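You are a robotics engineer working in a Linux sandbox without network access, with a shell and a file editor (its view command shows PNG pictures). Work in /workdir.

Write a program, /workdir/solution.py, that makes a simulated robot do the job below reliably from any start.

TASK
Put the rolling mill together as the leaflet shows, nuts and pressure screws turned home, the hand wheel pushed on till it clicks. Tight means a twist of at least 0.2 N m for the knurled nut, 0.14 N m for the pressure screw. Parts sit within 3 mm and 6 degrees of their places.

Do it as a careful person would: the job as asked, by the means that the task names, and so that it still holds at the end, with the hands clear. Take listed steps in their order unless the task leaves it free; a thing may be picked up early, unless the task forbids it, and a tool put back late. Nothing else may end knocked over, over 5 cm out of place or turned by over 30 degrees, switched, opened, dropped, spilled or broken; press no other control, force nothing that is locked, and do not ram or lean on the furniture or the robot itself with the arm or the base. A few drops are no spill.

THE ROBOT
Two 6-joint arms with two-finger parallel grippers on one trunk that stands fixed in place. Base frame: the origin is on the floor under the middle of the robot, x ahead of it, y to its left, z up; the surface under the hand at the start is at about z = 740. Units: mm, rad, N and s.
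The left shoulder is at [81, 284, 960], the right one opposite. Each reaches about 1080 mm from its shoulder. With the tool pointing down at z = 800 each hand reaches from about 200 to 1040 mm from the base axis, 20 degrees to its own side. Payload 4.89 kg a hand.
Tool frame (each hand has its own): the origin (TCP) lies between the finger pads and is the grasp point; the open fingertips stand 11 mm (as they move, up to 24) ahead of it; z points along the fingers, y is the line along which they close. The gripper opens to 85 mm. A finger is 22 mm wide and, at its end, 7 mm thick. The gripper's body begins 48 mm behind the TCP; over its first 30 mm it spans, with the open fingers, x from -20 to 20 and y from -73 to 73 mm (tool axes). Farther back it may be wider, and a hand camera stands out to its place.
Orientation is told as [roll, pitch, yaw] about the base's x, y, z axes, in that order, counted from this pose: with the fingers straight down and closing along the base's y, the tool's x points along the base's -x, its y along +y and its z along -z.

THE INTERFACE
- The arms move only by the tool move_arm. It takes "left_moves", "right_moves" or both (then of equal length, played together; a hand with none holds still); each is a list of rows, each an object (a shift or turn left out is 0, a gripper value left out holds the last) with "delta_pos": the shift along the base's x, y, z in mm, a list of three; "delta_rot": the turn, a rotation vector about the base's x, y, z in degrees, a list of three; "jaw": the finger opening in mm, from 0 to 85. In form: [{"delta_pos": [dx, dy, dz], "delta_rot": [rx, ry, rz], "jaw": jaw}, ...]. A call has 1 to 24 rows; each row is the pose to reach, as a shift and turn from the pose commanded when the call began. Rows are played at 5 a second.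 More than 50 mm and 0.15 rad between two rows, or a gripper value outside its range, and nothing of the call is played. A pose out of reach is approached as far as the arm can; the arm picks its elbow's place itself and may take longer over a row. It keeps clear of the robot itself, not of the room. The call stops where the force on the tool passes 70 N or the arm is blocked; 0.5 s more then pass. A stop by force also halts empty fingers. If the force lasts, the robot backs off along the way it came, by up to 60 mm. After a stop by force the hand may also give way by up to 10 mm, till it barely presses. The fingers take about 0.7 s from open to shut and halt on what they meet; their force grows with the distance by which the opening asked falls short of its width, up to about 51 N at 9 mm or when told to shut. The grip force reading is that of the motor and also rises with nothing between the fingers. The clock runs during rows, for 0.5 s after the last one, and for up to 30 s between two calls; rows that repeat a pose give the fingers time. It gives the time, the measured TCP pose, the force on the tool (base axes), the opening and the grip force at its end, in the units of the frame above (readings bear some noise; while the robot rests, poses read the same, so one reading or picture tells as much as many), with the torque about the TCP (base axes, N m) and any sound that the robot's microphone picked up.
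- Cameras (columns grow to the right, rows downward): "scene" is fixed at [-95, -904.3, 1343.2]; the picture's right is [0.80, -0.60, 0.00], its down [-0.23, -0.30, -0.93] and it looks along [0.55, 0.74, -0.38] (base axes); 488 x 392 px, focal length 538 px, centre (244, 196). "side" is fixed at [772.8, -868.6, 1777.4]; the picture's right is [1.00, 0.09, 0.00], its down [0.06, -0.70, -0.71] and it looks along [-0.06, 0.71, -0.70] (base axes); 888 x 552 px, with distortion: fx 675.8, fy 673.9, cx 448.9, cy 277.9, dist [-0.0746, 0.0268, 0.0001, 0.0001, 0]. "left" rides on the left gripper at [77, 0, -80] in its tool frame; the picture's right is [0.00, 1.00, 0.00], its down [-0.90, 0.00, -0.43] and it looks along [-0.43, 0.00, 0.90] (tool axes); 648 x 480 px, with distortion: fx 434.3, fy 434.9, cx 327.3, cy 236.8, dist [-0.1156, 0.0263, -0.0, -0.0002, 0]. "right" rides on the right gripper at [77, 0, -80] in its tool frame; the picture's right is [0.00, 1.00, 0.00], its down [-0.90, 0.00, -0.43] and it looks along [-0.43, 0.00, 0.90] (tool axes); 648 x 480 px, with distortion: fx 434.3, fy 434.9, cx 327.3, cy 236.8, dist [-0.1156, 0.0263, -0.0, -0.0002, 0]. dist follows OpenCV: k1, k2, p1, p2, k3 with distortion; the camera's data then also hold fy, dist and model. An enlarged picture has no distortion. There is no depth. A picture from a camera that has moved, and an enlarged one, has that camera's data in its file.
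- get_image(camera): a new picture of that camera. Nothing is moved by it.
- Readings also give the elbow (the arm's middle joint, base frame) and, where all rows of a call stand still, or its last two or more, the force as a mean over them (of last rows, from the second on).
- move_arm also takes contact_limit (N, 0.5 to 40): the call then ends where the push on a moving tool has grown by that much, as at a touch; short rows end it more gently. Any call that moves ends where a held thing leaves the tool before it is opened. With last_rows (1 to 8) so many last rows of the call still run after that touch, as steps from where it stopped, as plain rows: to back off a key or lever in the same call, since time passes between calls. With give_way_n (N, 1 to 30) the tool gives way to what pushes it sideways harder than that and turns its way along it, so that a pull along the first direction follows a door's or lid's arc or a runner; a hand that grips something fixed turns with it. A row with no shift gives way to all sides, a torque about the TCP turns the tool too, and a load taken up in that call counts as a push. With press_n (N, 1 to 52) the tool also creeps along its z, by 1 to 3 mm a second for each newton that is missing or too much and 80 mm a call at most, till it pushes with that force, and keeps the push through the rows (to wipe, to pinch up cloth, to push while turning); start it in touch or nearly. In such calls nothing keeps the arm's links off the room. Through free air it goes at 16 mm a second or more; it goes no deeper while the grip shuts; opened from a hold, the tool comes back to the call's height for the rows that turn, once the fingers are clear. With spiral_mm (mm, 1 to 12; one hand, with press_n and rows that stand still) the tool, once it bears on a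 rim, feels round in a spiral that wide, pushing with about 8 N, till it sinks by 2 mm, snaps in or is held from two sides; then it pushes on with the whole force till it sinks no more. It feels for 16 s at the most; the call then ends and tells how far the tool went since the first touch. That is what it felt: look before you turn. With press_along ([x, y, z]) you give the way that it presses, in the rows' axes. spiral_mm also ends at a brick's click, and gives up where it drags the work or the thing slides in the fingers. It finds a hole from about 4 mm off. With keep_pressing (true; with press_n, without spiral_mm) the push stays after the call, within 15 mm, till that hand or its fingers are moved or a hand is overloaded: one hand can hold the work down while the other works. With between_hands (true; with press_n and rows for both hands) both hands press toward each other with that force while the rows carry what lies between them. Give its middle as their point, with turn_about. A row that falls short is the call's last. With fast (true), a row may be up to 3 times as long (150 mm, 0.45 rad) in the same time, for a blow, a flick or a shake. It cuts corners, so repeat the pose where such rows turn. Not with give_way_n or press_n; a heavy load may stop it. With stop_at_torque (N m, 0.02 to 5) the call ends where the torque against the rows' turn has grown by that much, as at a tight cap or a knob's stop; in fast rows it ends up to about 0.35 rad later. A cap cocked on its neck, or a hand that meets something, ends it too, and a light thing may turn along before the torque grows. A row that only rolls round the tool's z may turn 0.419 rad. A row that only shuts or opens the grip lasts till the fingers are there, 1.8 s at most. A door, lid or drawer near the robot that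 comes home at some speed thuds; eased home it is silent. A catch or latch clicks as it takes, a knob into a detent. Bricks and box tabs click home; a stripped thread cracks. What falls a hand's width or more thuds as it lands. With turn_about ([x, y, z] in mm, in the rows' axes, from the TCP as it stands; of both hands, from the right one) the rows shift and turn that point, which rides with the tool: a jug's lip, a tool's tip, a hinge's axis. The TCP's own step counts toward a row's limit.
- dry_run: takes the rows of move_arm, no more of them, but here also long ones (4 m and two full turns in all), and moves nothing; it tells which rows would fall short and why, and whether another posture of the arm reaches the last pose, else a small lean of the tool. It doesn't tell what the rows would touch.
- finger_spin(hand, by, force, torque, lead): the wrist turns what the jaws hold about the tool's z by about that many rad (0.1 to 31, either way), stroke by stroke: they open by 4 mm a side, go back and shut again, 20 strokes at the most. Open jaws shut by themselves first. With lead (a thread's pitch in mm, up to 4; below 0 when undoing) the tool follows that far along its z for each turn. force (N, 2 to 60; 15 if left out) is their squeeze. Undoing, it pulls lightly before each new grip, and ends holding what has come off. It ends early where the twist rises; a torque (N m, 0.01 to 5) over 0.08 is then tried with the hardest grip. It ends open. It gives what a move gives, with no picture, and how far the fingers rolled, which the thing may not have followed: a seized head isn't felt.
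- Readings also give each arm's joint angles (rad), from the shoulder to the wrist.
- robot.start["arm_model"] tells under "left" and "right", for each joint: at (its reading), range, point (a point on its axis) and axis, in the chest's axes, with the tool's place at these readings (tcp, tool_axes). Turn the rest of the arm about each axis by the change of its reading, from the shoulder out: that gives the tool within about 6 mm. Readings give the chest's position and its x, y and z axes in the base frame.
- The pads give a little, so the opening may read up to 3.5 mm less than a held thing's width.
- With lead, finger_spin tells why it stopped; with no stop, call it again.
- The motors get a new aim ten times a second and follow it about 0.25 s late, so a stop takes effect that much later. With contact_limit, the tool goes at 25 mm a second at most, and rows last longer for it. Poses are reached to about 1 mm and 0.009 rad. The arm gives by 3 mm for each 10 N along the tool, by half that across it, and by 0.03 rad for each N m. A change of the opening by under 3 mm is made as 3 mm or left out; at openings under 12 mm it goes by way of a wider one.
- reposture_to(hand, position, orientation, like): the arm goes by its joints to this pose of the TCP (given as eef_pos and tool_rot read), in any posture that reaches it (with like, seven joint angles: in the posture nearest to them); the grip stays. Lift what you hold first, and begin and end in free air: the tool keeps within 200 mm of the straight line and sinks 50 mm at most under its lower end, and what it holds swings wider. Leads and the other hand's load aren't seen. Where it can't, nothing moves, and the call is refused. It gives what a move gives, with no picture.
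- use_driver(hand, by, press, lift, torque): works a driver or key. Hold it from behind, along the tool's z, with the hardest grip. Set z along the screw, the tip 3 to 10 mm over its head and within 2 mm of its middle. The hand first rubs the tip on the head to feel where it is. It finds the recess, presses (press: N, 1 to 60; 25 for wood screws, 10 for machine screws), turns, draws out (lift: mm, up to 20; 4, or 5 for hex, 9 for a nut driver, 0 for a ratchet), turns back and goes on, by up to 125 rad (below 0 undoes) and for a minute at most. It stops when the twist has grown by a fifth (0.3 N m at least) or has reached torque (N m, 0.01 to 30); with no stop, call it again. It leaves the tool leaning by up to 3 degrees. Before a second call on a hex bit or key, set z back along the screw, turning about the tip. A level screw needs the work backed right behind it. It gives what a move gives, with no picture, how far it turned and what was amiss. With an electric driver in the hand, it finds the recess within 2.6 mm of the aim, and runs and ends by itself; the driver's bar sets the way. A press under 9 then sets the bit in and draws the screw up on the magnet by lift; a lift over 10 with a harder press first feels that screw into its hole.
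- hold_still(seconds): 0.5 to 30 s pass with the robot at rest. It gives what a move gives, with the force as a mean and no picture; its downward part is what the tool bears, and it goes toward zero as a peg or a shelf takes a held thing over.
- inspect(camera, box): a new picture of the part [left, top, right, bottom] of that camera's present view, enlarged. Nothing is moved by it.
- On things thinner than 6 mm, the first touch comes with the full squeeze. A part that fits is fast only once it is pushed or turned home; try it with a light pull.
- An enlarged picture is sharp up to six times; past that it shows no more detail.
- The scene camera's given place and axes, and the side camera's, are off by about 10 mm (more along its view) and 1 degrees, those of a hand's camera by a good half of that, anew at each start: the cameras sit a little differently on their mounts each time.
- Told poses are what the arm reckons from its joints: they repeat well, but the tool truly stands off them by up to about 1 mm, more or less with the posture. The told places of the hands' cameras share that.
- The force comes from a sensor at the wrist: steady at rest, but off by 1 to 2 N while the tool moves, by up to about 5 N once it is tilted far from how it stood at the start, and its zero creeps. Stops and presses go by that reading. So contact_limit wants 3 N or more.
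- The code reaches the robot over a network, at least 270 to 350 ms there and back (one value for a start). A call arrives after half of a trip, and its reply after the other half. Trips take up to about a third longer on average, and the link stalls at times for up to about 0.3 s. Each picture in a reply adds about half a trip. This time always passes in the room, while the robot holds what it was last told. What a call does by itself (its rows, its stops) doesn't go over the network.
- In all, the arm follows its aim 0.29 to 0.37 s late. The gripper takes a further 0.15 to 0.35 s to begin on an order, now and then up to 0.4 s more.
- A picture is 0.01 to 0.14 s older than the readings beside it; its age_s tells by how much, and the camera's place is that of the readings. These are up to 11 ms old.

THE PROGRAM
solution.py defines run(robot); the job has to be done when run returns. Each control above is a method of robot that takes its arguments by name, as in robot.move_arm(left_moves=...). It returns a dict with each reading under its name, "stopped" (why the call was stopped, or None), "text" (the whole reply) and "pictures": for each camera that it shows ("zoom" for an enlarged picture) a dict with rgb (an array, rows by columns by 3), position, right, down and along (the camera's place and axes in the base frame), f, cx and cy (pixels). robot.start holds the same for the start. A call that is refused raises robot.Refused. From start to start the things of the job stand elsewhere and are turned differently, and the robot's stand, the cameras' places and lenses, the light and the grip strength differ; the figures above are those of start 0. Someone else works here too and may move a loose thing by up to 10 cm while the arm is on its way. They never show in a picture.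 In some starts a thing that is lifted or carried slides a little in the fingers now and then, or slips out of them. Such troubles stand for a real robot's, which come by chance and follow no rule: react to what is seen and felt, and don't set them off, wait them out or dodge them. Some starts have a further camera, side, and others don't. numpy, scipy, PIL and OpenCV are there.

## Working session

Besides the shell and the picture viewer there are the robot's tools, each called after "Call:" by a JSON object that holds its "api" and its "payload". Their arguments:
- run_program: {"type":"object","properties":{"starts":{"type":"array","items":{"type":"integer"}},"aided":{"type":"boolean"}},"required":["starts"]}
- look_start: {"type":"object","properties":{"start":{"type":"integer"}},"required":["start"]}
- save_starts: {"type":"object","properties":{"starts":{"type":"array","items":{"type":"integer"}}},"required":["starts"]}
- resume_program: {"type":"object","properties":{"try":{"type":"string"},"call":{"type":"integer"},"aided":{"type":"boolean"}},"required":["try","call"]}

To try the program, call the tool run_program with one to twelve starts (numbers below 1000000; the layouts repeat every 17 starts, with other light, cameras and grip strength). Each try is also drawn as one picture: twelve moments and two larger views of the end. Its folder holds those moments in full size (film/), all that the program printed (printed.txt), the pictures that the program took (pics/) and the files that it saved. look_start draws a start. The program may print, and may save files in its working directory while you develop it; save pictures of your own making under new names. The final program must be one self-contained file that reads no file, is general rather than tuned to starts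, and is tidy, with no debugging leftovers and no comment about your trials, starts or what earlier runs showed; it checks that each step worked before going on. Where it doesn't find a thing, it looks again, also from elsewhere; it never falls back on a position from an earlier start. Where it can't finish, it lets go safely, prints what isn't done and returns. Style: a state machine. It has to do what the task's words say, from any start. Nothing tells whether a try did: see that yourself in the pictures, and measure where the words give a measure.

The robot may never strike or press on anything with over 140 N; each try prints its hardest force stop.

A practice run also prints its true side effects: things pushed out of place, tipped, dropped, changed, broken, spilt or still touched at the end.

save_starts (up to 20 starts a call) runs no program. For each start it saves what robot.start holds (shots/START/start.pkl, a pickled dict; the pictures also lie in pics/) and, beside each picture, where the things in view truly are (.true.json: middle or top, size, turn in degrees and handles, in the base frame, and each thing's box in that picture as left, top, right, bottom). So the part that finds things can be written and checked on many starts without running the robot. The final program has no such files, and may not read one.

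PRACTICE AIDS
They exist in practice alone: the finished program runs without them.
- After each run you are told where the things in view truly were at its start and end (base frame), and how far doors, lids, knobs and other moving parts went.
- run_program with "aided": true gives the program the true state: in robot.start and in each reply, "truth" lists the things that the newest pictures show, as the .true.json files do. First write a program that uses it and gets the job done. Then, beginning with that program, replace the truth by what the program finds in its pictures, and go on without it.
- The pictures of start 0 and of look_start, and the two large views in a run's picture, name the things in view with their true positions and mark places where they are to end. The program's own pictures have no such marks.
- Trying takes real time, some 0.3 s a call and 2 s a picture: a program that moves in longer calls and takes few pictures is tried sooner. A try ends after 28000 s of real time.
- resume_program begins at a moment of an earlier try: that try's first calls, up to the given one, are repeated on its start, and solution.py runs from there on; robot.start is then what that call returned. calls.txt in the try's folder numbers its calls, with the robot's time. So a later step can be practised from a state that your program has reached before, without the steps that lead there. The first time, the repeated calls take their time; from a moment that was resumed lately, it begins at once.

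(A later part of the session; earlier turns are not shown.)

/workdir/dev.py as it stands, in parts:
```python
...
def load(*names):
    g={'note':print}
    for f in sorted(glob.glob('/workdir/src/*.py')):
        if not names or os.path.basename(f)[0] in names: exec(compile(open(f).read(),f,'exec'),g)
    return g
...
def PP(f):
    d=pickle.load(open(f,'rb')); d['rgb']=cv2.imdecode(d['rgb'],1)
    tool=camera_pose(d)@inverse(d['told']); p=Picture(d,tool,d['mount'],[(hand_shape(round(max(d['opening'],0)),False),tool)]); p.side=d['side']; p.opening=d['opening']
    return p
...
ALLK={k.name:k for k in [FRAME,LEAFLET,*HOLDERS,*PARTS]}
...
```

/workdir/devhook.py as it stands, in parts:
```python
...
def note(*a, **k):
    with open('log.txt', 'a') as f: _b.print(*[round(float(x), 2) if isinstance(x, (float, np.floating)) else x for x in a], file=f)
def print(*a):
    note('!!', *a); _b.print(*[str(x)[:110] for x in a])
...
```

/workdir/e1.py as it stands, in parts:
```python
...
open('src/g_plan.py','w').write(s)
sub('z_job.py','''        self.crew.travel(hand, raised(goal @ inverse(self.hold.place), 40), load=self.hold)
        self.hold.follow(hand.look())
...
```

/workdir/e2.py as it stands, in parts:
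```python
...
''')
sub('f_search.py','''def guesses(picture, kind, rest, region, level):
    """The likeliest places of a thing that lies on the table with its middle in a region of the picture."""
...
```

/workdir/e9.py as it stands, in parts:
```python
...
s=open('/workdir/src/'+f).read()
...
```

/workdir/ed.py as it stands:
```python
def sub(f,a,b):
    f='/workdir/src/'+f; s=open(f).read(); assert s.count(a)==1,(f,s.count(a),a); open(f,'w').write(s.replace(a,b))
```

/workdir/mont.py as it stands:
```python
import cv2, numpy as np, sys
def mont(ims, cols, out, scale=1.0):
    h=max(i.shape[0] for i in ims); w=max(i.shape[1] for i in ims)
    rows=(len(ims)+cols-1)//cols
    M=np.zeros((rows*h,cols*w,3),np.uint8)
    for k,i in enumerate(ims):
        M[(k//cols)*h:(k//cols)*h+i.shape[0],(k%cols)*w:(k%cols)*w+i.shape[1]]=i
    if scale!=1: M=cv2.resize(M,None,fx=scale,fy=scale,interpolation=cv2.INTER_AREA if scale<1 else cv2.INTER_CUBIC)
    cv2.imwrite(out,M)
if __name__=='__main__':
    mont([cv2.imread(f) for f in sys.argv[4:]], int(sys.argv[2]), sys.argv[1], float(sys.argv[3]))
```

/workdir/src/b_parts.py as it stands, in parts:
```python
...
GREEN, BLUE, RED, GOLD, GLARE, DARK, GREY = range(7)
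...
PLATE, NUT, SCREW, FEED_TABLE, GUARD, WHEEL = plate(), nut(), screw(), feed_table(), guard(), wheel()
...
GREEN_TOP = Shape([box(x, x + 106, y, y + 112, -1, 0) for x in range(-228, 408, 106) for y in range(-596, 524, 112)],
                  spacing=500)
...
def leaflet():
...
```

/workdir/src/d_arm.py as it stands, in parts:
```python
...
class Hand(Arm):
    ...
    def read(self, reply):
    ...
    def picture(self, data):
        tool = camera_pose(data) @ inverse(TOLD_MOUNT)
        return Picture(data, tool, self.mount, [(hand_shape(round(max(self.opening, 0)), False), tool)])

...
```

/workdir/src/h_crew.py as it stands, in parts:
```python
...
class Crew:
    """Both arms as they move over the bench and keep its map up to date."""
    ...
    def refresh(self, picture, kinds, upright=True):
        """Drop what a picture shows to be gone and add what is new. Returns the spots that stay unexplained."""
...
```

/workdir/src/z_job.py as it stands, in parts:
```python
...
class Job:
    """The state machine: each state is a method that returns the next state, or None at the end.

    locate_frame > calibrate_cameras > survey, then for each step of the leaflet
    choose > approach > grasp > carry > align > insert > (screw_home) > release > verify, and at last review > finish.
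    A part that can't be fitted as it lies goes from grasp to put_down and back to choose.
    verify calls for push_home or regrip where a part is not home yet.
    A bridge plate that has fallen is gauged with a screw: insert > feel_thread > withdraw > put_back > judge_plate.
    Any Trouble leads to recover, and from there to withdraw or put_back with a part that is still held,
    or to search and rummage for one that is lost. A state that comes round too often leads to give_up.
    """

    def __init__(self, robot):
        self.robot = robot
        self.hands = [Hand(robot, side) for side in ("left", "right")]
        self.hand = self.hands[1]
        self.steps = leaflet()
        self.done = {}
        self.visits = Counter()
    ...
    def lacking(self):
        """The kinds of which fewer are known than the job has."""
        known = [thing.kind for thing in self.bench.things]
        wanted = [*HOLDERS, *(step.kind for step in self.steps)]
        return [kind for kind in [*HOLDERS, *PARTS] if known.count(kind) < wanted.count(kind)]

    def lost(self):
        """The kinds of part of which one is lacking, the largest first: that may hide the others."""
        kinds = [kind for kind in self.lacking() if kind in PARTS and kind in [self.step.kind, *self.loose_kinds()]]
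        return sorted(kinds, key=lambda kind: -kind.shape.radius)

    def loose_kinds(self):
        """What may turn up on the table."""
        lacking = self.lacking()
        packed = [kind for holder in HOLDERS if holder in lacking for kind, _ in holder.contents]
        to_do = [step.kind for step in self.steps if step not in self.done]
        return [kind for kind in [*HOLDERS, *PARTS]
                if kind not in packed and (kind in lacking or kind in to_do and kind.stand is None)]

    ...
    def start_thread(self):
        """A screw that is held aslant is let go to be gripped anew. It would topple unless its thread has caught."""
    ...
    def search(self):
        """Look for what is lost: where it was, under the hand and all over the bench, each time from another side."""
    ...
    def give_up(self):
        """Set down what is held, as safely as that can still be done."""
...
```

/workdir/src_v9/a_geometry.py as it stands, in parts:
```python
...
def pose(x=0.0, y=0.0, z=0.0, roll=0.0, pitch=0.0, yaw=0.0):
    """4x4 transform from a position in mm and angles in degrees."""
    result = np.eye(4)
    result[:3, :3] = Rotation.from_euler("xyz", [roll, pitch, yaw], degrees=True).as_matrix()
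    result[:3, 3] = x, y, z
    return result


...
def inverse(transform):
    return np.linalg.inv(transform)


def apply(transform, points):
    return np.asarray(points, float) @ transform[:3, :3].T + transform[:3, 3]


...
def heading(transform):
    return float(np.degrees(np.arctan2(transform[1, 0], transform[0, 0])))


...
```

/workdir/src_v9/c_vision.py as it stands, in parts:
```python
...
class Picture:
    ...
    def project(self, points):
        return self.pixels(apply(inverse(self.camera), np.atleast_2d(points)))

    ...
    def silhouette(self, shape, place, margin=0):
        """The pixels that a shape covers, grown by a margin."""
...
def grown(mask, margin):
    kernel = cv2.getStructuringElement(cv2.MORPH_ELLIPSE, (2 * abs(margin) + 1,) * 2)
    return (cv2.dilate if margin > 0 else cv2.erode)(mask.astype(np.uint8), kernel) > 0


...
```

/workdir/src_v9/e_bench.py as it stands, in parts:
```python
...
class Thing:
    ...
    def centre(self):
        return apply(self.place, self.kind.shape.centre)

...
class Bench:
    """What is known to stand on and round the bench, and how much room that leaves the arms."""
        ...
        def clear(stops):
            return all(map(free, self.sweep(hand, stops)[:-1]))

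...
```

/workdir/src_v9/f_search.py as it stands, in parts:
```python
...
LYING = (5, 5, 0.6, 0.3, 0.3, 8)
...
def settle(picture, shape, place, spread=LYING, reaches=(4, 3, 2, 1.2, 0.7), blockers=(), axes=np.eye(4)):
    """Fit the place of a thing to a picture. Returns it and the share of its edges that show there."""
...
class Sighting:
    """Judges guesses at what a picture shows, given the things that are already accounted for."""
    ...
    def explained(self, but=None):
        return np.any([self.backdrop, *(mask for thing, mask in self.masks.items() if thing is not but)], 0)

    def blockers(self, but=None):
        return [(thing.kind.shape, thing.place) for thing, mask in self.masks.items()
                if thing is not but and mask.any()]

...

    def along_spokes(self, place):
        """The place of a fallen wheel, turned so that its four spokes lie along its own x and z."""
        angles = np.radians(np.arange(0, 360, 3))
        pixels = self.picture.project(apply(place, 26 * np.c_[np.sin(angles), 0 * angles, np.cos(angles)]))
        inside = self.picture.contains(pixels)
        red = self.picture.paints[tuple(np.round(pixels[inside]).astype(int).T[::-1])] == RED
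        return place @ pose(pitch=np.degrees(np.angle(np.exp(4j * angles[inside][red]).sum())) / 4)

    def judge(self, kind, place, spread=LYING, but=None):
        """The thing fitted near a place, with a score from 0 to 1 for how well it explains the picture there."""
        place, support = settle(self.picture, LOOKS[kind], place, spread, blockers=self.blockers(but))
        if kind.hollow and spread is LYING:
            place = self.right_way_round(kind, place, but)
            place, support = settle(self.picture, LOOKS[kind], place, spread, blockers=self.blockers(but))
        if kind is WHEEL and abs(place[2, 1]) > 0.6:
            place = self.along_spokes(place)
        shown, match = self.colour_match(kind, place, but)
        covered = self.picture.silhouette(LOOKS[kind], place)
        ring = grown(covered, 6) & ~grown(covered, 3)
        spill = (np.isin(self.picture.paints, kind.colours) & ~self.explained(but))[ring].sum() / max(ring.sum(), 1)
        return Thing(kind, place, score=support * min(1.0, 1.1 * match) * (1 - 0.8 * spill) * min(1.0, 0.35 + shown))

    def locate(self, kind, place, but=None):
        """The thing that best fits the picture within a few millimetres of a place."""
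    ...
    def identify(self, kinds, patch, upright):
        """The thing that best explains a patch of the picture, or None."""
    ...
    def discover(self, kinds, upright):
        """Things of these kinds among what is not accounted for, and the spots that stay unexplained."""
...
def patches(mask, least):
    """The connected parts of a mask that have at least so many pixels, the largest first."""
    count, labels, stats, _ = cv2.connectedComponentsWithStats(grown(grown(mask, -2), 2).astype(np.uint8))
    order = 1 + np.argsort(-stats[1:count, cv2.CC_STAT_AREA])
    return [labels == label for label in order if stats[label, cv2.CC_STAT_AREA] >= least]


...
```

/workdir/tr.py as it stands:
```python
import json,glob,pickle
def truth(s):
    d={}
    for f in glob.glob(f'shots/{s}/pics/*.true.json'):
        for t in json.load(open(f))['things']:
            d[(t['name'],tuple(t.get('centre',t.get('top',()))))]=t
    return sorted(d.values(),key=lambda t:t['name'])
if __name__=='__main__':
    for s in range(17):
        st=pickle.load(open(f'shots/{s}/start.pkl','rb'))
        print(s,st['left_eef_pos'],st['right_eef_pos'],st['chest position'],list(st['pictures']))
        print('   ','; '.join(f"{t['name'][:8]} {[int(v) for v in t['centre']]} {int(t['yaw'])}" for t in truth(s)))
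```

```bash
cd /workdir && export OMP_NUM_THREADS=1 OPENBLAS_NUM_THREADS=1; python3 - <<'E'
from ed import sub
sub('f_search.py','''    def along_spokes(self, place):
''','''    def by_hub(self, place):
        """The place of a standing wheel, turned round if its hub shows on the other side."""
        red, turned = np.where(self.picture.paints == RED, 1, -1), place @ pose(yaw=180)
        covered, rival = (self.picture.silhouette(WHEEL.shape, one) for one in (place, turned))
        note("hub", (red[rival].sum() - red[covered].sum()) / max(covered.sum(), 1))
        return turned if red[rival].sum() > red[covered].sum() + 0.03 * covered.sum() else place

    def along_spokes(self, place):
''')
sub('f_search.py','''        if kind is WHEEL and abs(place[2, 1]) > 0.6:
            place = self.along_spokes(place)
''','''        if kind is WHEEL and abs(place[2, 1]) > 0.6:
            place = self.along_spokes(place)
        elif kind is WHEEL and spread is LYING:
            place = settle(self.picture, kind.shape, self.by_hub(place), blockers=self.blockers(but))[0]
''')
E
cat > t35.py <<'E'
from dev import *
import re,dev
hubs=[]
Sighting.by_hub.__globals__['note']=lambda *a: hubs.append(round(a[1],2)) if a[0]=='hub' else None
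for run in sorted(glob.glob('runs/03[2-7]*')+glob.glob('runs/054*')+glob.glob('runs/061*')):
    if not os.path.exists(run+'/log.txt'): continue
    L=open(run+'/log.txt').read()
    m=re.search(r'== approach step 19.*?\[p(\d+) ',L,re.S)
    if not m: continue
    f=f'{run}/p{m[1]}.pkl'
    if not os.path.exists(f): continue
    p=PP(f); d=pickle.load(open(f,'rb'))['state']
    th=[Thing(ALLK[n],q,l,s) for n,q,l,s in d['things']]
    w=[t for t in th if t.kind is WHEEL]
    if not w: continue
    w=w[0]; s=Sighting(p,th[0].place[2,3],th); hubs.clear()
    a=s.locate(WHEEL,w.place,w); b=s.locate(WHEEL,w.place@pose(yaw=180),w)
    print(run[5:],'map',round(heading(w.place)),'->',round(heading(a.place)),round(a.score,2),'| flipped ->',round(heading(b.place)),round(b.score,2),hubs, (a.centre-b.centre).round(1))
E
python3 t35.py
```

```text
032_start102 map 0 -> 0 0.63 | flipped -> 0 0.61 [np.float64(-0.16), np.float64(-0.16), np.float64(-0.16), np.float64(-0.16), np.float64(0.16), np.float64(0.16), np.float64(0.16), np.float64(0.16)] [-0. -0.  0.]
032_start105 map 0 -> 0 0.66 | flipped -> 0 0.64 [np.float64(-0.16), np.float64(-0.16), np.float64(-0.16), np.float64(-0.16), np.float64(0.15), np.float64(0.15), np.float64(0.15), np.float64(0.16)] [-0. -0.  0.]
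032_start107 map 0 -> 0 0.67 | flipped -> 0 0.65 [np.float64(-0.17), np.float64(-0.17), np.float64(-0.17), np.float64(-0.17), np.float64(0.17), np.float64(0.17), np.float64(0.17), np.float64(0.17)] [ 0. -0.  0.]
032_start110 map 0 -> 0 0.56 | flipped -> 0 0.52 [np.float64(-0.17), np.float64(-0.17), np.float64(-0.17), np.float64(-0.17), np.float64(0.16), np.float64(0.16), np.float64(0.16), np.float64(0.16)] [0. 0. 0.]
032_start112 map 0 -> 0 0.66 | flipped -> 0 0.66 [np.float64(-0.17), np.float64(-0.17), np.float64(-0.17), np.float64(-0.17), np.float64(0.17), np.float64(0.17), np.float64(0.17), np.float64(0.17)] [-0.  0.  0.]
032_start116 map -180 -> 0 0.75 | flipped -> 0 0.78 [np.float64(0.16), np.float64(0.16), np.float64(0.16), np.float64(0.15), np.float64(-0.16), np.float64(-0.17), np.float64(-0.15), np.float64(-0.17)] [-0. -0. -0.]
032_start118 map 0 -> 0 0.59 | flipped -> 0 0.56 [np.float64(-0.17), np.float64(-0.17), np.float64(-0.17), np.float64(-0.17), np.float64(0.16), np.float64(0.16), np.float64(0.16), np.float64(0.16)] [-0.  0. -0.]
034_start119 map 0 -> 0 0.64 | flipped -> 0 0.6 [np.float64(-0.16), np.float64(-0.16), np.float64(-0.16), np.float64(-0.16), np.float64(0.16), np.float64(0.16), np.float64(0.16), np.float64(0.16)] [ 0.  0. -0.]
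034_start122 map 0 -> 0 0.67 | flipped -> 0 0.66 [np.float64(-0.15), np.float64(-0.15), np.float64(-0.15), np.float64(-0.15), np.float64(0.16), np.float64(0.16), np.float64(0.15), np.float64(0.16)] [-0.  0.  0.]
035_start205 map 0 -> 0 0.75 | flipped -> 0 0.75 [np.float64(-0.16), np.float64(-0.16), np.float64(-0.16), np.float64(-0.16), np.float64(0.17), np.float64(0.16), np.float64(0.16), np.float64(0.16)] [-0.  0. -0.]
035_start206 map 0 -> 0 0.61 | flipped -> 0 0.56 [np.float64(-0.12), np.float64(-0.12), np.float64(-0.12), np.float64(-0.12), np.float64(0.12), np.float64(0.12), np.float64(0.12), np.float64(0.12)] [ 0. -0.  0.]
035_start208 map 0 -> 0 0.63 | flipped -> 0 0.6 [np.float64(-0.16), np.float64(-0.16), np.float64(-0.16), np.float64(-0.16), np.float64(0.16), np.float64(0.16), np.float64(0.16), np.float64(0.16)] [ 0.  0. -0.]
035_start210 map 0 -> 0 0.71 | flipped -> 0 0.72 [np.float64(-0.16), np.float64(-0.16), np.float64(-0.16), np.float64(-0.16), np.float64(0.16), np.float64(0.16), np.float64(0.16), np.float64(0.16)] [ 0.  0. -0.]
035_start211 map 0 -> 0 0.67 | flipped -> 0 0.64 [np.float64(-0.16), np.float64(-0.16), np.float64(-0.15), np.float64(-0.16), np.float64(0.15), np.float64(0.15), np.float64(0.15), np.float64(0.15)] [-0. -0.  0.]
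035_start213 map 0 -> 0 0.51 | flipped -> 0 0.51 [np.float64(-0.16), np.float64(-0.16), np.float64(-0.16), np.float64(-0.16), np.float64(0.17), np.float64(0.17), np.float64(0.17), np.float64(0.16)] [-0.  0. -0.]
035_start215 map 0 -> 0 0.6 | flipped -> 0 0.59 [np.float64(-0.16), np.float64(-0.16), np.float64(-0.16), np.float64(-0.16), np.float64(0.16), np.float64(0.16), np.float64(0.16), np.float64(0.16)] [ 0.  0. -0.]
035_start216 map 0 -> 0 0.64 | flipped -> 0 0.62 [np.float64(-0.17), np.float64(-0.17), np.float64(-0.17), np.float64(-0.17), np.float64(0.17), np.float64(0.17), np.float64(0.17), np.float64(0.17)] [0. 0. 0.]
035_start217 map 0 -> 0 0.62 | flipped -> 0 0.6 [np.float64(-0.16), np.float64(-0.16), np.float64(-0.16), np.float64(-0.16), np.float64(0.16), np.float64(0.16), np.float64(0.16), np.float64(0.16)] [ 0.  0. -0.]
036_start221 map 0 -> 0 0.54 | flipped -> 0 0.55 [np.float64(-0.16), np.float64(-0.16), np.float64(-0.16), np.float64(-0.16), np.float64(0.16), np.float64(0.16), np.float64(0.16), np.float64(0.16)] [ 0.  0. -0.]
036_start223 map 0 -> 0 0.64 | flipped -> 0 0.63 [np.float64(-0.16), np.float64(-0.16), np.float64(-0.16), np.float64(-0.16), np.float64(0.16), np.float64(0.16), np.float64(0.16), np.float64(0.16)] [-0.  0.  0.]
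036_start224 map 0 -> 0 0.59 | flipped -> 0 0.56 [np.float64(-0.16), np.float64(-0.17), np.float64(-0.16), np.float64(-0.17), np.float64(0.16), np.float64(0.16), np.float64(0.16), np.float64(0.16)] [0. 0. 0.]
036_start226 map 0 -> 0 0.64 | flipped -> 0 0.61 [np.float64(-0.16), np.float64(-0.16), np.float64(-0.16), np.float64(-0.16), np.float64(0.16), np.float64(0.16), np.float64(0.16), np.float64(0.16)] [-0.  0.  0.]
036_start228 map 180 -> 0 0.67 | flipped -> 0 0.68 [np.float64(0.16), np.float64(0.16), np.float64(0.16), np.float64(0.15), np.float64(-0.16), np.float64(-0.16), np.float64(-0.16), np.float64(-0.16)] [-0.  0.  0.]
036_start229 map 0 -> 0 0.64 | flipped -> 0 0.4 [np.float64(-0.14), np.float64(-0.15), np.float64(-0.15), np.float64(-0.15), np.float64(0.16), np.float64(0.15), np.float64(0.16), np.float64(0.15)] [-0.  -0.   0.1]
036_start230 map 0 -> 0 0.53 | flipped -> 0 0.5 [np.float64(-0.17), np.float64(-0.17), np.float64(-0.17), np.float64(-0.17), np.float64(0.16), np.float64(0.16), np.float64(0.16), np.float64(0.17)] [ 0.  0. -0.]
036_start231 map 0 -> 0 0.66 | flipped -> 0 0.66 [np.float64(-0.16), np.float64(-0.16), np.float64(-0.16), np.float64(-0.16), np.float64(0.16), np.float64(0.16), np.float64(0.16), np.float64(0.16)] [ 0. -0. -0.]
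036_start235 map 0 -> 0 0.71 | flipped -> 0 0.7 [np.float64(-0.16), np.float64(-0.16), np.float64(-0.16), np.float64(-0.16), np.float64(0.16), np.float64(0.16), np.float64(0.16), np.float64(0.16)] [-0.  0.  0.]
036_start236 map 0 -> 0 0.62 | flipped -> 0 0.59 [np.float64(-0.17), np.float64(-0.17), np.float64(-0.17), np.float64(-0.17), np.float64(0.16), np.float64(0.16), np.float64(0.16), np.float64(0.16)] [-0.  0. -0.]
054_start420 map 0 -> 0 0.67 | flipped -> 0 0.67 [np.float64(-0.16), np.float64(-0.16), np.float64(-0.16), np.float64(-0.16), np.float64(0.16), np.float64(0.16), np.float64(0.16), np.float64(0.16)] [-0.  0.  0.]
061_start416 map 180 -> 0 0.54 | flipped -> 0 0.58 [np.float64(0.16), np.float64(0.16), np.float64(0.16), np.float64(0.16), np.float64(-0.17), np.float64(-0.17), np.float64(-0.17), np.float64(-0.17)] [-0. -0. -0.]
```

```bash
cd /workdir && export OMP_NUM_THREADS=1 OPENBLAS_NUM_THREADS=1; sed -n 1,22p runs/061_start416/log.txt | cut -c1-140 | grep "\[p\|lacking"; cat > t36.py <<'E'
from dev import *
run='runs/061_start416'
for f in sorted(glob.glob(run+'/p*.pkl'))[:75]:
    p=PP(f); d=pickle.load(open(f,'rb'))['state']
    px=p.project(np.array([[646,-214,758.]]))[0]
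    if not(40<px[0]<600 and 40<px[1]<330) or (apply(inverse(p.camera),np.array([646,-214,758.]))[2]<0): continue
    th=[Thing(ALLK[n],q,l,s) for n,q,l,s in d['things']]
    b=NS=None
    top=p.silhouette(GREEN_TOP,th[0].place); s=Sighting(p,th[0].place[2,3],th,~top)
    found,spots=s.discover([FEED_TABLE],False)
    s=Sighting(p,th[0].place[2,3],th,~top)
    patch=[q for q in patches((p.paints!=GREEN)&~s.explained(),100) if grown(q,12)[int(px[1]),int(px[0])]]
    t=s.identify([FEED_TABLE],patch[0],False) if patch else None
    print(f[-8:],px.round(),[ (x.centre.round(),round(x.score,2)) for x in found],[q.sum() for q in patch],t and (t.centre.round(),round(t.score,2),t.place[2,:3]))
E
python3 t36.py
```

```text
  [p000 left]
lacking ['feed table'] [[878.0, 422.0, 749.0]]
  [p001 left]
lacking ['feed table'] [[878.0, 422.0, 749.0], [885.0, 424.0, 749.0]]
  [p002 left]
lacking ['feed table'] [[878.0, 422.0, 749.0], [885.0, 424.0, 749.0]]
  [p003 left]
lacking ['feed table'] [[878.0, 422.0, 749.0], [885.0, 424.0, 749.0]]
  [p004 left]
lacking ['feed table'] [[878.0, 422.0, 749.0], [885.0, 424.0, 749.0], [661.0, -224.0, 749.0], [947.0, -98.0, 749.0], [917.0, -83.0, 749.0], 
  [p005 left]
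lacking [] [[878.0, 422.0, 749.0], [885.0, 424.0, 749.0], [661.0, -224.0, 749.0], [947.0, -98.0, 749.0], [917.0, -83.0, 749.0], [626.0, -199
p008.pkl [ 42. 222.] [] [np.int64(5224)] (array([ 645., -214.,  757.]), np.float64(0.36), array([-0.88,  0.  ,  0.47]))
p020.pkl [549. 134.] [(array([ 646., -214.,  757.]), np.float64(0.74))] [np.int64(6994)] (array([ 646., -214.,  757.]), np.float64(0.74), array([-0.88,  0.  ,  0.47]))
p028.pkl [495. 210.] [(array([ 646., -214.,  757.]), np.float64(0.69))] [np.int64(3813)] (array([ 646., -214.,  757.]), np.float64(0.69), array([-0.88, -0.  ,  0.47]))
p037.pkl [445. 203.] [(array([ 646., -214.,  758.]), np.float64(0.7))] [np.int64(2939)] (array([ 646., -214.,  758.]), np.float64(0.7), array([-0.88, -0.  ,  0.47]))
p045.pkl [576. 212.] [(array([ 645., -215.,  757.]), np.float64(0.76))] [np.int64(11689)] (array([ 645., -215.,  757.]), np.float64(0.76), array([-0.88,  0.  ,  0.47]))
p051.pkl [355. 217.] [(array([ 646., -214.,  757.]), np.float64(0.72))] [np.int64(6262)] (array([ 646., -214.,  757.]), np.float64(0.72), array([-0.88, -0.  ,  0.47]))
p052.pkl [326. 213.] [] [np.int64(2693)] (array([ 645., -214.,  757.]), np.float64(0.28), array([-0.88,  0.  ,  0.47]))
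p053.pkl [367. 236.] [(array([ 645., -215.,  757.]), np.float64(0.76))] [np.int64(7983)] (array([ 645., -215.,  757.]), np.float64(0.76), array([-0.88, -0.  ,  0.47]))
p057.pkl [491. 249.] [(array([ 645., -215.,  757.]), np.float64(0.72))] [np.int64(4141)] (array([ 645., -215.,  757.]), np.float64(0.72), array([-0.88, -0.  ,  0.47]))
p066.pkl [418. 298.] [(array([ 646., -215.,  757.]), np.float64(0.63))] [np.int64(2991)] (array([ 646., -215.,  757.]), np.float64(0.63), array([-0.88, -0.  ,  0.47]))
p074.pkl [579. 213.] [(array([ 645., -215.,  757.]), np.float64(0.76))] [np.int64(11706)] (array([ 645., -215.,  757.]), np.float64(0.76), array([-0.88, -0.  ,  0.47]))
```

```bash
cd /workdir && for f in runs/03[5-7]*/printed.txt runs/05[2-4]*/printed.txt; do grep -H "Setback" $f | grep -v "held thing left" | sed 's|runs/||; s|/printed.txt:Setback||' | cut -c1-130; done
```

```text
035_start205: the double bearing is not seen where it was
035_start206: the fingers missed the arch bearing
035_start208: the pressure screw did not come up
035_start208: the gear guard does not go in
035_start211: the fingers missed the double bearing
035_start211: the feed table did not come up
035_start211: the feed table did not come up
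035_start211: the feed table is not seen where it was
035_start211: the feed table is not seen where it was
035_start211: the gear guard did not come up
035_start213: the feed table can't be fitted as it is held
035_start216: the saddle bearing is not seen where it was
036_start228: the hand wheel is not seen where it was
036_start229: the fingers missed the saddle bearing
036_start229: the gear guard does not go in
036_start229: the gear guard does not go in
036_start230: the feed table does not go in
036_start230: the hand wheel did not come up
036_start231: the arch bearing did not come up
036_start231: the knurled nut did not come up
036_start231: the gear guard did not come up
036_start231: the gear guard did not come up
037_start306: the fingers missed the arch bearing
037_start309: the gear guard does not go in
037_start309: the gear guard does not go in
037_start309: the gear guard does not go in
037_start309: the gear guard can't be fitted as it is held
037_start310: the fingers missed the double bearing
037_start312: the knurled nut is not seen where it was
037_start318: the knurled nut is not seen where it was
037_start321: the arch bearing did not come up
037_start322: the fingers missed the arch bearing
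052_start318: the arch bearing did not come up
053_start413: the saddle bearing is not seen where it was
053_start414: the fingers missed the saddle bearing
053_start417: the double bearing is not seen where it was
053_start418: the knurled nut did not come up
053_start419: the feed table is not seen where it was
053_start420: the bridge plate did not come up
053_start420: the fingers met something over the pressure screw
053_start420: the fingers met something over the pressure screw
053_start420: the fingers met something over the pressure screw
053_start420: the gear guard is not seen where it was
053_start420: the pressure screw is not in its seat
053_start421: the fingers missed the double bearing
053_start422: the double bearing did not come up
054_start420: the fingers missed the arch bearing
054_start420: the feed table did not come up
```

```bash
cd /workdir && for r in 035_start208 036_start229; do echo "=== $r"; awk '/== choose step 18/{p=1} /== choose step 19/{p=0} p' runs/$r/log.txt | grep -v "^  \[p" | cut -c1-175 | head -75; done
```

```text
=== 035_start208
== choose step 18 gear guard cpu 81
plan left gear guard [599.82 101.01 799.7 ] tilt 0.16 skew 0 w 55.6 goal None
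== approach step 18 gear guard cpu 82
  #411 t=1940 move l9 [70] -> [599.   98.9 915.6] F[ 0.   0.4 -0.7] w70.4 g0.0 
seen 0.82 [-0.37 -0.75 -1.77 -0.05  0.06 -0.17]
== grasp step 18 gear guard cpu 82
  #413 t=1945 move l7 contact=5.0 -> [598.2  98.7 853.3] F[-0.3  0.6 -0.4] w70.4 g0.0 
  #414 t=1947 move l1 [0] -> [598.2  98.7 853.3] F[-0.2  0.7 -0.3] w56.0 g44.7 
held 0.89 [ 0.09 -0.19 -0.14  0.04 -0.14 -0.07] [ 0.01  0.02  0.05 -0.01  0.02 -0.04]
  #416 t=1950 move l3  -> [598.2  98.8 892.5] F[-0.5  0.5 -1.7] w56.0 g44.7 
== carry step 18 gear guard cpu 82
  #417 t=1956 move l24  -> [ 689.5  116.9 1088.3] F[-0.4  0.3 -1.5] w56.0 g44.4 
  #418 t=1960 move l14  -> [ 749.8  136.8 1053. ] F[-0.3  0.  -1.4] w56.0 g44.3 
== align step 18 gear guard cpu 82
hold 0.93 [ 0.25  0.09 -0.32  0.02  0.01  0.01]
error [ 0.36 -0.47 -0.18  0.14 -0.12  0.1 ]
  #420 t=1968 move l18 contact=5.0 -> [750.3 136.7 882.8] F[-0.5  0.3 -1.3] w56.0 g44.6 
== insert step 18 gear guard cpu 83
  #422 t=1970 move l4 contact=7.0 -> [750.5 136.7 882.2] F[-0.7  0.4  0.2] w56.0 g44.6 STOP stopped in row 3 (left hand): the force on the tool changed by as much as was asked
short 14.29
  #423 t=1981 move l8 press_n=12 press_a=[ 0.  0. -1.] spiral_=4 -> [748.4 138.8 872.5] F[0.5 1.6 0.9] w56.0 g44.7 STOP stopped in row 8 (left hand): it sank and bears again, 
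     TEXT the left tool went since the first touch: [-2.0, 2.0, -9.8] | stopped in row 8 (left hand): it sank and bears again, or is held from two sides; the commanded pose is
  #424 t=1982 move l1  -> [748.4 138.5 876.5] F[-0.2  0.2 -1.7] w56.0 g44.5 
  #425 t=1984 move l3 contact=7.0 -> [748.7 138.7 872.2] F[-0.4  0.7 -0.3] w56.0 g44.3 STOP stopped in row 3 (left hand): the force on the tool changed by as much as was asked
short 4.05
!! Setback: the gear guard does not go in
== recover step 18 gear guard cpu 83
== withdraw step 18 gear guard cpu 83
  #426 t=1988 move l19  -> [ 748.4  138.5 1052.6] F[-0.4  0.3 -1.6] w56.0 g44.2 
== carry step 18 gear guard cpu 83
  #427 t=1990 move l1  -> [ 749.7  137.1 1052.8] F[-0.7  0.5 -1.5] w56.0 g44.5 
== align step 18 gear guard cpu 83
hold 0.93 [-0.76 -0.54  4.56  0.39 -0.57  0.18]
== withdraw step 18 gear guard cpu 83
  #429 t=1992 move l1  -> [ 749.8  137.3 1053.3] F[-0.7  0.4 -1.5] w56.0 g44.7 
== carry step 18 gear guard cpu 83
  #430 t=1993 move l1  -> [ 749.9  137.5 1056.9] F[-0.4  0.3 -1.6] w56.0 g44.9 
== align step 18 gear guard cpu 83
hold 0.94 [-0.   -0.01 -0.01 -0.   -0.01  0.03]
error [ 0.2  -1.66  0.09 -0.25  0.06 -0.02]
  #432 t=1995 move l1 contact=5.0 -> [ 749.8  136.3 1058.4] F[-0.1  0.4 -1.5] w56.0 g44.9 
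hold 0.94 [-0.02 -0.01  0.    0.   -0.01  0.03]
error [ 0.21 -0.49 -0.56 -0.25  0.06  0.01]
  #434 t=2004 move l18 contact=5.0 -> [750.2 136.3 887.3] F[-0.4  0.4 -1.5] w56.0 g44.2 
== insert step 18 gear guard cpu 84
  #436 t=2006 move l4 contact=7.0 -> [750.6 136.4 882.2] F[-0.1  0.4  0. ] w56.0 g44.2 STOP stopped in row 4 (left hand): the force on the tool changed by as much as was asked
short 9.73
  #437 t=2013 move l8 press_n=12 press_a=[ 0.  0. -1.] spiral_=4 -> [749.3 134.1 872.6] F[-1.2  0.6  1.3] w56.0 g44.6 STOP stopped in row 8 (left hand): it sank and bears agai
     TEXT the left tool went since the first touch: [-1.1, -2.5, -9.6] | stopped in row 8 (left hand): it sank and bears again, or is held from two sides; the commanded pose i
  #438 t=2014 move l1  -> [749.3 134.  876.2] F[-0.4  0.4 -1.9] w56.0 g44.6 
  #439 t=2016 move l2 contact=7.0 -> [749.6 134.2 872.4] F[-1.2  0.8  2.8] w56.0 g44.8 
short -0.61
== release step 18 gear guard cpu 84
  #440 t=2018 move l1 [64] -> [749.6 134.2 870.5] F[-0.4  0.2 -0.2] w63.2 g0.1 
  #441 t=2020 move l8  -> [ 749.5  134.3 1055.9] F[-0.6  0.4 -0.9] w63.2 g0.0 
== verify step 18 gear guard cpu 84
  #442 t=2026 move l19 [85] -> [714.9 156.4 935.7] F[-0.6  0.4 -0.7] w85.1 g0.0 
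seat 0.84 0.76
=== 036_start229
== choose step 18 gear guard cpu 94
plan left gear guard [895.32 418.44 798.59] tilt 4.88 skew 0 w 55.6 goal None
== approach step 18 gear guard cpu 94
  #432 t=1999 move l14 [70] -> [900.6 413.7 913. ] F[ 0.1 -0.1  0.6] w70.5 g0.0 
seen 0.77 [-0.13 -0.21 -0.23  0.11  0.06 -0.  ]
== grasp step 18 gear guard cpu 94
  #434 t=2003 move l7 contact=5.0 -> [896.4 416.7 853.4] F[ 0.3 -0.1  0.6] w70.5 g0.1 
  #435 t=2006 move l1 [0] -> [896.4 416.7 853.6] F[-0.1 -0.1  0.6] w56.1 g51.4 
held 0.84 [ 0.17 -0.26 -0.37 -0.04  0.04 -0.17] [-0.01 -0.    0.07  0.    0.02  0.02]
  #437 t=2008 move l3  -> [896.5 416.7 893.2] F[ 0.4 -0.5 -0.8] w56.1 g50.6 
== carry step 18 gear guard cpu 94
  #438 t=2014 move l24  -> [853.6 224.2 948.1] F[ 0.  -0.3 -1.2] w56.1 g51.0 
  #439 t=2016 move l8  -> [ 799.9  137.8 1053.6] F[ 0.4 -0.2 -0.4] w56.1 g51.0 
== align step 18 gear guard cpu 95
hold 0.94 [-0.05 -0.12 -0.2   0.08 -0.07  0.07]
error [ 0.05 -0.32  0.25  0.12 -0.18  0.27]
  #441 t=2025 move l17 contact=5.0 -> [800.2 137.  884. ] F[ 0.1 -0.2 -0.7] w56.1 g50.9 
== insert step 18 gear guard cpu 95
  #443 t=2027 move l4 contact=7.0 -> [800.  137.3 877.3] F[0.2 0.3 0.8] w56.1 g51.2 STOP stopped in row 4 (left hand): the force on the tool changed by as much as was asked; t
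short 8.86
  #444 t=2045 move l8 press_n=12 press_a=[ 0.  0. -1.] spiral_=4 -> [801.3 139.9 876.6] F[-5.9  2.5  9.9] w56.1 g51.0 
     TEXT the left tool went since the first touch: [1.3, 2.6, -0.8] torque [0.16, 0.29, -0.01]
  #445 t=2046 move l1  -> [801.6 139.5 876.8] F[-3.9  1.8  2.4] w56.1 g50.8 
  #446 t=2048 move l3 contact=7.0 -> [801.4 139.6 876.7] F[-2.8  1.1  1.6] w56.1 g50.8 STOP stopped in row 3 (left hand): the force on the tool changed by as much as was asked
short 7.66
!! Setback: the gear guard does not go in
== recover step 18 gear guard cpu 95
== withdraw step 18 gear guard cpu 95
  #447 t=2052 move l18  -> [ 802.5  138.8 1053.7] F[ 0.5 -0.1 -0.9] w56.1 g50.6 
== carry step 18 gear guard cpu 95
  #448 t=2054 move l1  -> [ 800.9  137.8 1053. ] F[ 0.2 -0.3 -1.2] w56.1 g50.6 
== align step 18 gear guard cpu 95
hold 0.93 [ 4.74 -0.36 -0.46  0.21  2.73 -0.06]
== withdraw step 18 gear guard cpu 95
  #450 t=2055 move l1  -> [ 800.9  137.5 1053.5] F[-0.1  0.2 -1.1] w56.1 g51.1 
== carry step 18 gear guard cpu 96
  #451 t=2057 move l1  -> [ 800.9  137.4 1052.5] F[ 0.6  0.4 -0.6] w56.1 g50.3 
== align step 18 gear guard cpu 96
hold 0.93 [-0.04 -0.   -0.01  0.   -0.02  0.02]
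error [-1.48 -1.    0.54  0.07  0.35  0.29]
  #453 t=2058 move l1 contact=5.0 -> [ 800.6  136.5 1052.1] F[ 0.3  0.  -0.5] w56.1 g50.9 
hold 0.93 [-0.04 -0.   -0.    0.   -0.02  0.02]
error [-1.01 -0.02  0.55  0.09  0.36  0.27]
  #455 t=2067 move l17 contact=5.0 -> [799.8 136.  882.6] F[-0.1 -0.3 -0.4] w56.1 g51.3 
== insert step 18 gear guard cpu 96
  #457 t=2069 move l4 contact=7.0 -> [800.1 136.1 877.1] F[0.7 0.1 0.7] w56.1 g51.3 STOP stopped in row 4 (left hand): the force on the tool changed by as much as was asked; t
short 9.38
  #458 t=2087 move l8 press_n=12 press_a=[ 0.  0. -1.] spiral_=4 -> [798.5 140.1 876.2] F[ 3.5 -2.8  4.6] w56.1 g51.3 
     TEXT the left tool went since the first touch: [-1.7, 4.1, -0.8] torque [-0.35, -0.32, 0.09]
  #459 t=2088 move l1  -> [798.2 141.5 876.4] F[ 3.9 -1.7 -0.8] w56.1 g51.0 
  #460 t=2089 move l3 contact=7.0 -> [798.2 141.7 876.3] F[ 2.2 -1.6  0.1] w56.1 g50.9 STOP stopped in row 3 (left hand): the force on the tool changed by as much as was asked
short 7.98
!! Setback: the gear guard does not go in
== recover step 18 gear guard cpu 96
== withdraw step 18 gear guard cpu 96
  #461 t=2094 move l18  -> [ 796.5  141.9 1053.3] F[-0.3  0.3 -1. ] w56.1 g50.8 
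== put_back step 18 gear guard cpu 96
== put_down step 18 gear guard cpu 96
  #462 t=2099 move l20  -> [654.3 259.7 893.8] F[ 0.2 -0.1 -0.1] w56.1 g50.8 
hold 0.88 [ 3.64  0.35 -0.28 -0.18  2.2   0.03]
  #464 t=2101 move l2 contact=5.0 -> [653.5 259.6 878.5] F[ 0.2 -0.5 -0.4] w56.1 g51.2 
  #465 t=2104 move l6 contact=5.0 -> [654.  259.8 852.6] F[-0.3 -0.1  0.8] w56.1 g50.6 STOP stopped in row 6 (left hand): the force on the tool changed by as much as was asked
  #466 t=2106 move l1 [68] -> [654.  259.8 852.6] F[ 0.3 -0.1  0.3] w68.4 g0.1 
  #467 t=2107 move l3  -> [654.  259.8 912.4] F[ 0.3 -0.3 -0.1] w68.4 g0.0 
== choose step 18 gear guard cpu 97
plan left gear guard [654.07 259.83 798.58] tilt 0.0 skew 0 w 55.6 goal None
== approach step 18 gear guard cpu 97
  #468 t=2109 move l1 [70] -> [655.4 259.8 913.7] F[ 0.3 -0.3  0.4] w71.1 g0.1 
seen 0.72 [-0.27  0.08 -0.85 -0.01  0.12  0.13]
== grasp step 18 gear guard cpu 98
  #470 t=2114 move l7 contact=5.0 -> [655.6 259.7 852.6] F[ 0.1 -0.2  0.7] w71.1 g0.0 
  #471 t=2116 move l1 [0] -> [655.6 259.8 852.9] F[0.2 0.  0.6] w56.1 g51.6 
held 0.89 [ 0.27 -0.18  0.03  0.03 -0.06 -0.2 ] [ 0.01  0.01 -0.03 -0.01 -0.    0.02]
  #473 t=2118 move l3  -> [655.  259.7 892.9] F[ 0.  -0.2 -1.4] w56.1 g50.8 
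== carry step 18 gear guard cpu 98
```

```bash
cd /workdir && export OMP_NUM_THREADS=1 OPENBLAS_NUM_THREADS=1; python3 - <<'E'
from ed import sub
sub('z_job.py','''    verify calls for push_home or regrip where a part is not home yet.
''','''    A screw that is held aslant goes from insert to start_thread.
    verify calls for push_home or regrip where a part is not home yet.
''')
sub('z_job.py','''    or to search and rummage for one that is lost. A state that comes round too often leads to give_up.
''','''    or to search, second_look and rummage for one that is lost. A state that comes round too often leads to give_up.
''')
E
cat > t37.py <<'E'
from dev import *
import re,sys
from types import SimpleNamespace as NS
Sighting.by_hub.__globals__['note']=lambda *a: None
runs=sorted(glob.glob('runs/03[5-7]*')+glob.glob('runs/054*'))[int(sys.argv[1])::2]
for run in runs:
    if not os.path.exists(run+'/log.txt'): continue
    L=open(run+'/log.txt').read(); part=L[L.index('== survey'):L.index('== choose')]
    part=part[part.index('leaflet'):] if 'leaflet' in part else part
    ns=re.findall(r'\[p(\d+) ',part)
    if not ns or not os.path.exists(f'{run}/p{ns[0]}.pkl'): print(run,'no pics'); continue
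    d=pickle.load(open(f'{run}/p{ns[0]}.pkl','rb'))['state']
    th=[Thing(ALLK[n],q,l,s) for n,q,l,s in d['things']][:2]
    bench=Bench(th[0].place,[]); bench.frame,bench.leaflet=th; bench.things=th; crew=Crew([],bench)
    job=NS(bench=bench,steps=leaflet(),done={}); job.lacking=lambda:Job.lacking(job)
    for n in ns: crew.refresh(PP(f'{run}/p{n}.pkl'),Job.loose_kinds(job))
    s=int(run.split('start')[1]); T=[t for t in truth(s%17) if t['name']=='feed table']
    ft=[t for t in bench.things if t.kind is FEED_TABLE]
    print(run[5:],len(ns),'lacking',[k.name for k in job.lacking()],len(bench.things),[(round(float(min(np.linalg.norm(t.centre-x['centre']) for x in T)),1),round(float(t.score),2)) for t in ft],'wheel',[round(heading(t.place)) for t in bench.things if t.kind is WHEEL],flush=True)
E
(python3 t37.py 0 > /tmp/a.txt 2>&1 & python3 t37.py 1 > /tmp/b.txt 2>&1; wait); cat /tmp/a.txt /tmp/b.txt | sort
```

```text
035_start205 8 lacking [] 25 [(0.5, 0.63), (0.7, 0.66)] wheel [0]
035_start206 8 lacking [] 25 [(1.1, 0.67), (1.5, 0.58)] wheel [0]
035_start208 8 lacking [] 25 [(0.8, 0.79), (2.2, 0.61)] wheel [0]
035_start210 18 lacking ['roller cradle', 'wheel stand', 'long roller', 'short roller', 'feed table', 'hand wheel'] 19 [(2.3, 0.61)] wheel []
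035_start211 8 lacking [] 25 [(1.7, 0.59), (2.0, 0.7)] wheel [0]
035_start213 8 lacking [] 25 [(1.2, 0.76), (1.5, 0.74)] wheel [0]
035_start215 8 lacking [] 25 [(2.4, 0.75), (2.3, 0.63)] wheel [0]
035_start216 8 lacking [] 25 [(0.9, 0.7), (0.7, 0.64)] wheel [0]
035_start217 8 lacking [] 25 [(1.3, 0.64), (1.1, 0.72)] wheel [0]
035_start219 8 lacking [] 25 [(3.2, 0.68), (1.1, 0.62)] wheel [0]
036_start221 8 lacking [] 25 [(1.5, 0.71), (0.6, 0.67)] wheel [0]
036_start223 8 lacking [] 25 [(0.7, 0.67), (0.9, 0.56)] wheel [0]
036_start224 8 lacking [] 25 [(1.6, 0.67), (1.7, 0.62)] wheel [0]
036_start226 8 lacking [] 25 [(0.7, 0.63), (1.1, 0.69)] wheel [0]
036_start228 8 lacking [] 25 [(1.0, 0.62), (1.0, 0.73)] wheel [180]
036_start229 7 lacking [] 25 [(1.9, 0.67), (1.7, 0.63)] wheel [0]
036_start230 8 lacking [] 25 [(0.8, 0.69), (1.1, 0.76)] wheel [0]
036_start231 8 lacking [] 25 [(2.1, 0.68), (2.8, 0.57)] wheel [0]
036_start235 8 lacking [] 25 [(0.6, 0.79), (0.8, 0.66)] wheel [0]
036_start236 8 lacking [] 25 [(0.7, 0.7), (1.1, 0.67)] wheel [0]
054_start420 9 lacking [] 25 [(0.5, 0.67), (1.2, 0.68)] wheel [0]
```

```bash
cd /workdir && grep "calibrated\|lacking\|^frame\|leaflet" runs/035_start210/log.txt | cut -c1-200 | head -8; grep "calibrated" runs/03[5-6]*/log.txt | awk '{print $NF}' | sort -n | head -8 | tr '\n' ' '; cat t11.py
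```

```text
frame [595.49  40.81 752.28] -0.31 0.45
calibrated right [599.62  48.62 739.12] -0.0 0.66
calibrated left [600.25  48.84 739.47] 0.1 0.74
leaflet [193.78 -52.7    1.48] -1.23 0.62
lacking ['roller cradle', 'wheel stand', 'long roller', 'short roller', 'feed table', 'hand wheel'] [[731.0, 325.0, 749.0], [543.0, 564.0, 749.0], [614.0, 175.0, 749.0], [387.0, 212.0, 749.0], [598.0,
lacking ['roller cradle', 'wheel stand', 'long roller', 'short roller', 'feed table', 'hand wheel'] []
lacking ['roller cradle', 'wheel stand', 'long roller', 'short roller', 'feed table', 'hand wheel'] [[533.0, 564.0, 749.0]]
lacking ['roller cradle', 'wheel stand', 'long roller', 'short roller', 'feed table', 'hand wheel'] [[533.0, 564.0, 749.0], [614.0, 176.0, 749.0]]
0.63 0.66 0.66 0.66 0.66 0.68 0.68 0.68 # kinematic dry run of the whole state machine: t11.py layout[:seed] ...
import dev,time,sys
from dev import *
from t7 import world
from types import SimpleNamespace as NS
G=Job.advance.__globals__
class Fake:
    Refused=KeyError
    def __init__(s,start): s.start=start; s.rows=0
    def reply(s,h,T,w):
        a=h.joints(T)
        if a is None: raise Trouble('UNREACHABLE')
        return {'stopped':None,'text':'heard: snap rose to the torque',h.side+'_eef_pos':T[:3,3],h.side+'_tool_rot':Rotation.from_matrix((T@pose(pitch=-180))[:3,:3]).as_euler('xyz'),h.side+'_joint angles':np.insert(a,2,0),h.side+'_grip_width':w,h.side+'_gripper_force':0}
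    def move_arm(s,**k):
        h=s.job.hands['left_moves' not in k]; rows=k[h.side+'_moves']; w=rows[0].get('jaw',h.opening); s.rows+=len(rows); last=h.aim
        for r in rows:
            T=moved(h.aim,np.r_[r['delta_pos'],r['delta_rot']]); d=difference(last,T); last=T
            assert np.linalg.norm(d[:3])<50 and np.linalg.norm(d[3:])<8.59,d
        if w==0: w=s.job.plan.grip.width
        return s.reply(h,T,w)
    def finger_spin(s,hand,**k):
        h=s.job.hand; return s.reply(h,s.job.seating.tool,h.opening)
class FHold:
    lasts=True
    def __init__(s,hand,bench,shape,places): s.shape,s.place,s.width=shape,inverse(hand.tool)@places[0]@twist(rng.normal(size=6)*.3),hand.opening
    def follow(s,p): return 0
    def in_view(s,p): return True
G['Hold']=FHold; G['note']=lambda *a:None
Hand.look=lambda h:NS(tool=h.tool)
Crew.sighting=lambda s,p:NS(locate=lambda k,pl,but=None:Thing(k,pl),reconsider=lambda t,s,k:s)
Crew.frame_in=lambda s,p,x:s.bench.frame.place
Crew.refresh=lambda s,p,k,u=True:[]
Crew.place_leaflet=lambda s:None
def find(s,step,hand):
    p=next(s.examine(step.kind,s.bench.frame.place@step.seat,hand),None)
    if p is None: out.append('NOVIEW')
    return 9 if step.thread and not job.tight else 0
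Crew.find_in_seat=find
_ex=Bench.explore
def ex(s,*a):
    t=time.time(); r=_ex(s,*a); out.append(f'X{"" if r else "FAIL"}{len(job.done)}:{time.time()-t:.0f}s'); return r
Bench.explore=ex
_fg=Job.forget
Job.search=lambda s:(s.bench.things.append(s.plan.thing) if s.plan and s.plan.thing not in s.bench.things else 0,s.choose)[1]
G['print']=lambda *a:out.append(f'[{len(job.done)} {str(a[0])[:60]}]')
for arg in sys.argv[1:]:
    s,seed=(list(map(int,arg.split(':')))+[0])[:2]; rng=np.random.default_rng(seed); out=[]; t0=time.time()
    b=world(s); r=Fake(pickle.load(open(f'shots/{s}/start.pkl','rb'))); job=r.job=Job(r); b.hands=job.hands; job.bench=b; job.crew=Crew(job.hands,b)
    free=[t for t in b.things if t.loose and t.kind.stand is None]
    for t in free[-1:]+(list(rng.choice(free,4)) if seed else []):   # the unseen nut, and things moved by someone
        old=t.place
        for k in range(200):
            t.place=(b.frame.place@pose(rng.uniform(-220,200),rng.uniform(-200,300)) if t is free[-1] else shifted(old,np.r_[rng.uniform(-70,70,2),0])@pose(yaw=rng.uniform(-30,30)))
            c=apply(inverse(b.frame.place),t.centre)
            if b.room_round(t.kind.shape,t.place,[t])>15 and c[0]>-225 and c[1]<500: break
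        else: t.place=old
    job.run(job.survey)
    out=[o for i,o in enumerate(out) if o not in out[max(0,i-1):i]]
    if 'Not done' in out[-1]: out.append(str([(t.kind.name[:5],apply(inverse(b.frame.place),t.centre).round().tolist()) for t in job.at_hand()])+str(b.frame.place[:2,3]))
    print(arg,' '.join(out),r.rows,'rows',round(time.time()-t0),'s',flush=True)
```

```bash
cd /workdir && export OMP_NUM_THREADS=1 OPENBLAS_NUM_THREADS=1; awk '/== survey/{p=1} /== choose/{p=0} p' runs/035_start210/log.txt | grep -v "^lacking" | cut -c1-110 | head -48; cat runs/035_start210/printed.txt
```

```text
== survey step 0  cpu 8
  #23 t=50 move l11 [85] -> [ 586.6   50.1 1179.1] F[ 0.4  1.1 -0.5] w85.1 g0.1 
  [p011 left]
leaflet [193.78 -52.7    1.48] -1.23 0.62
  #25 t=56 move l15 [85] -> [377.3 469.7 963. ] F[0.5 0.8 0. ] w85.1 g0.0 
  [p012 left]
  #27 t=64 move l7 [85] -> [641.5 418.8 963.7] F[ 0.7  1.2 -0.6] w85.1 g0.0 
  [p013 left]
  #29 t=70 move l7 [85] -> [723.8 250.  987.1] F[ 0.3 -0.7 -0.1] w85.1 g0.0 
  [p014 left]
  #31 t=74 move l9 [85] -> [398.8 249.8 976.3] F[ 0.4 -0.3 -0.4] w85.1 g0.0 
  [p015 left]
  #33 t=78 move l7 [85] -> [399.5   9.2 976.3] F[ 0.9  0.7 -0.4] w85.1 g0.0 
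  [p016 left]
  #35 t=82 move l8 [85] -> [659.   10.1 976.6] F[1.1 0.3 0.6] w85.1 g0.0 
  [p017 left]
  #37 t=90 move l16  -> [ 329.8  401.  1149.7] F[ 0.8  0.1 -0.2] w85.1 g0.0 
  #38 t=95 move r14 [85] -> [ 659.3 -301.1  976.3] F[ 0.2 -0.2 -0.1] w85.1 g0.0 
  [p018 right]
  #40 t=101 move r7 [85] -> [ 410.3 -300.3  976.5] F[0.3 0.  0. ] w85.1 g0.1 
  [p019 right]
  #42 t=108 move r10  -> [ 290.8 -558.7 1151.2] F[ 0.3 -0.4 -0.5] w85.1 g0.1 
  #43 t=112 move l12 [85] -> [700.4 289.9 983. ] F[ 1.   0.3 -0.5] w85.1 g0.0 
  [p020 left]
  #45 t=118 move l15 [85] -> [700.7 362.7 982.2] F[ 0.2 -0.2 -0.6] w85.1 g0.0 
  [p021 left]
  #47 t=123 move l14 [85] -> [430.5 485.9 942.3] F[ 0.1  1.9 -0.7] w85.1 g0.0 
  [p022 left]
  #49 t=126 move l2 [85] -> [417.9 507.  942.6] F[ 0.5  1.7 -0.6] w85.1 g0.0 
  [p023 left]
  #51 t=130 move l11 [85] -> [575.9 149.  982.1] F[ 0.5  0.5 -0.1] w85.1 g0.1 
  [p024 left]
  #53 t=134 move l11 [85] -> [576.  203.6 982.2] F[ 0.7  0.1 -0.8] w85.1 g0.0 
  [p025 left]
  #55 t=139 move l10  -> [ 330.1  400.9 1149.7] F[ 0.7  0.2 -0.3] w85.1 g0.0 
  #56 t=147 move r12 [85] -> [ 560.1 -292.6  983.5] F[ 0.4  0.1 -0.3] w85.1 g0.0 
  [p026 right]
  #58 t=153 move r11 [85] -> [ 560.4 -238.3  982.9] F[ 0.4 -0.5 -0.2] w85.1 g0.1 
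  [p027 right]
  #60 t=160 move r11 [85] -> [ 673.1 -198.5  982.4] F[0.8 0.3 0.2] w85.1 g0.1 
  [p028 right]
  #62 t=166 move r11 [85] -> [ 673.5 -143.7  982.8] F[ 0.5 -0.6 -0.8] w85.1 g0.1 
  [p029 right]
The rolling mill is put together.
```

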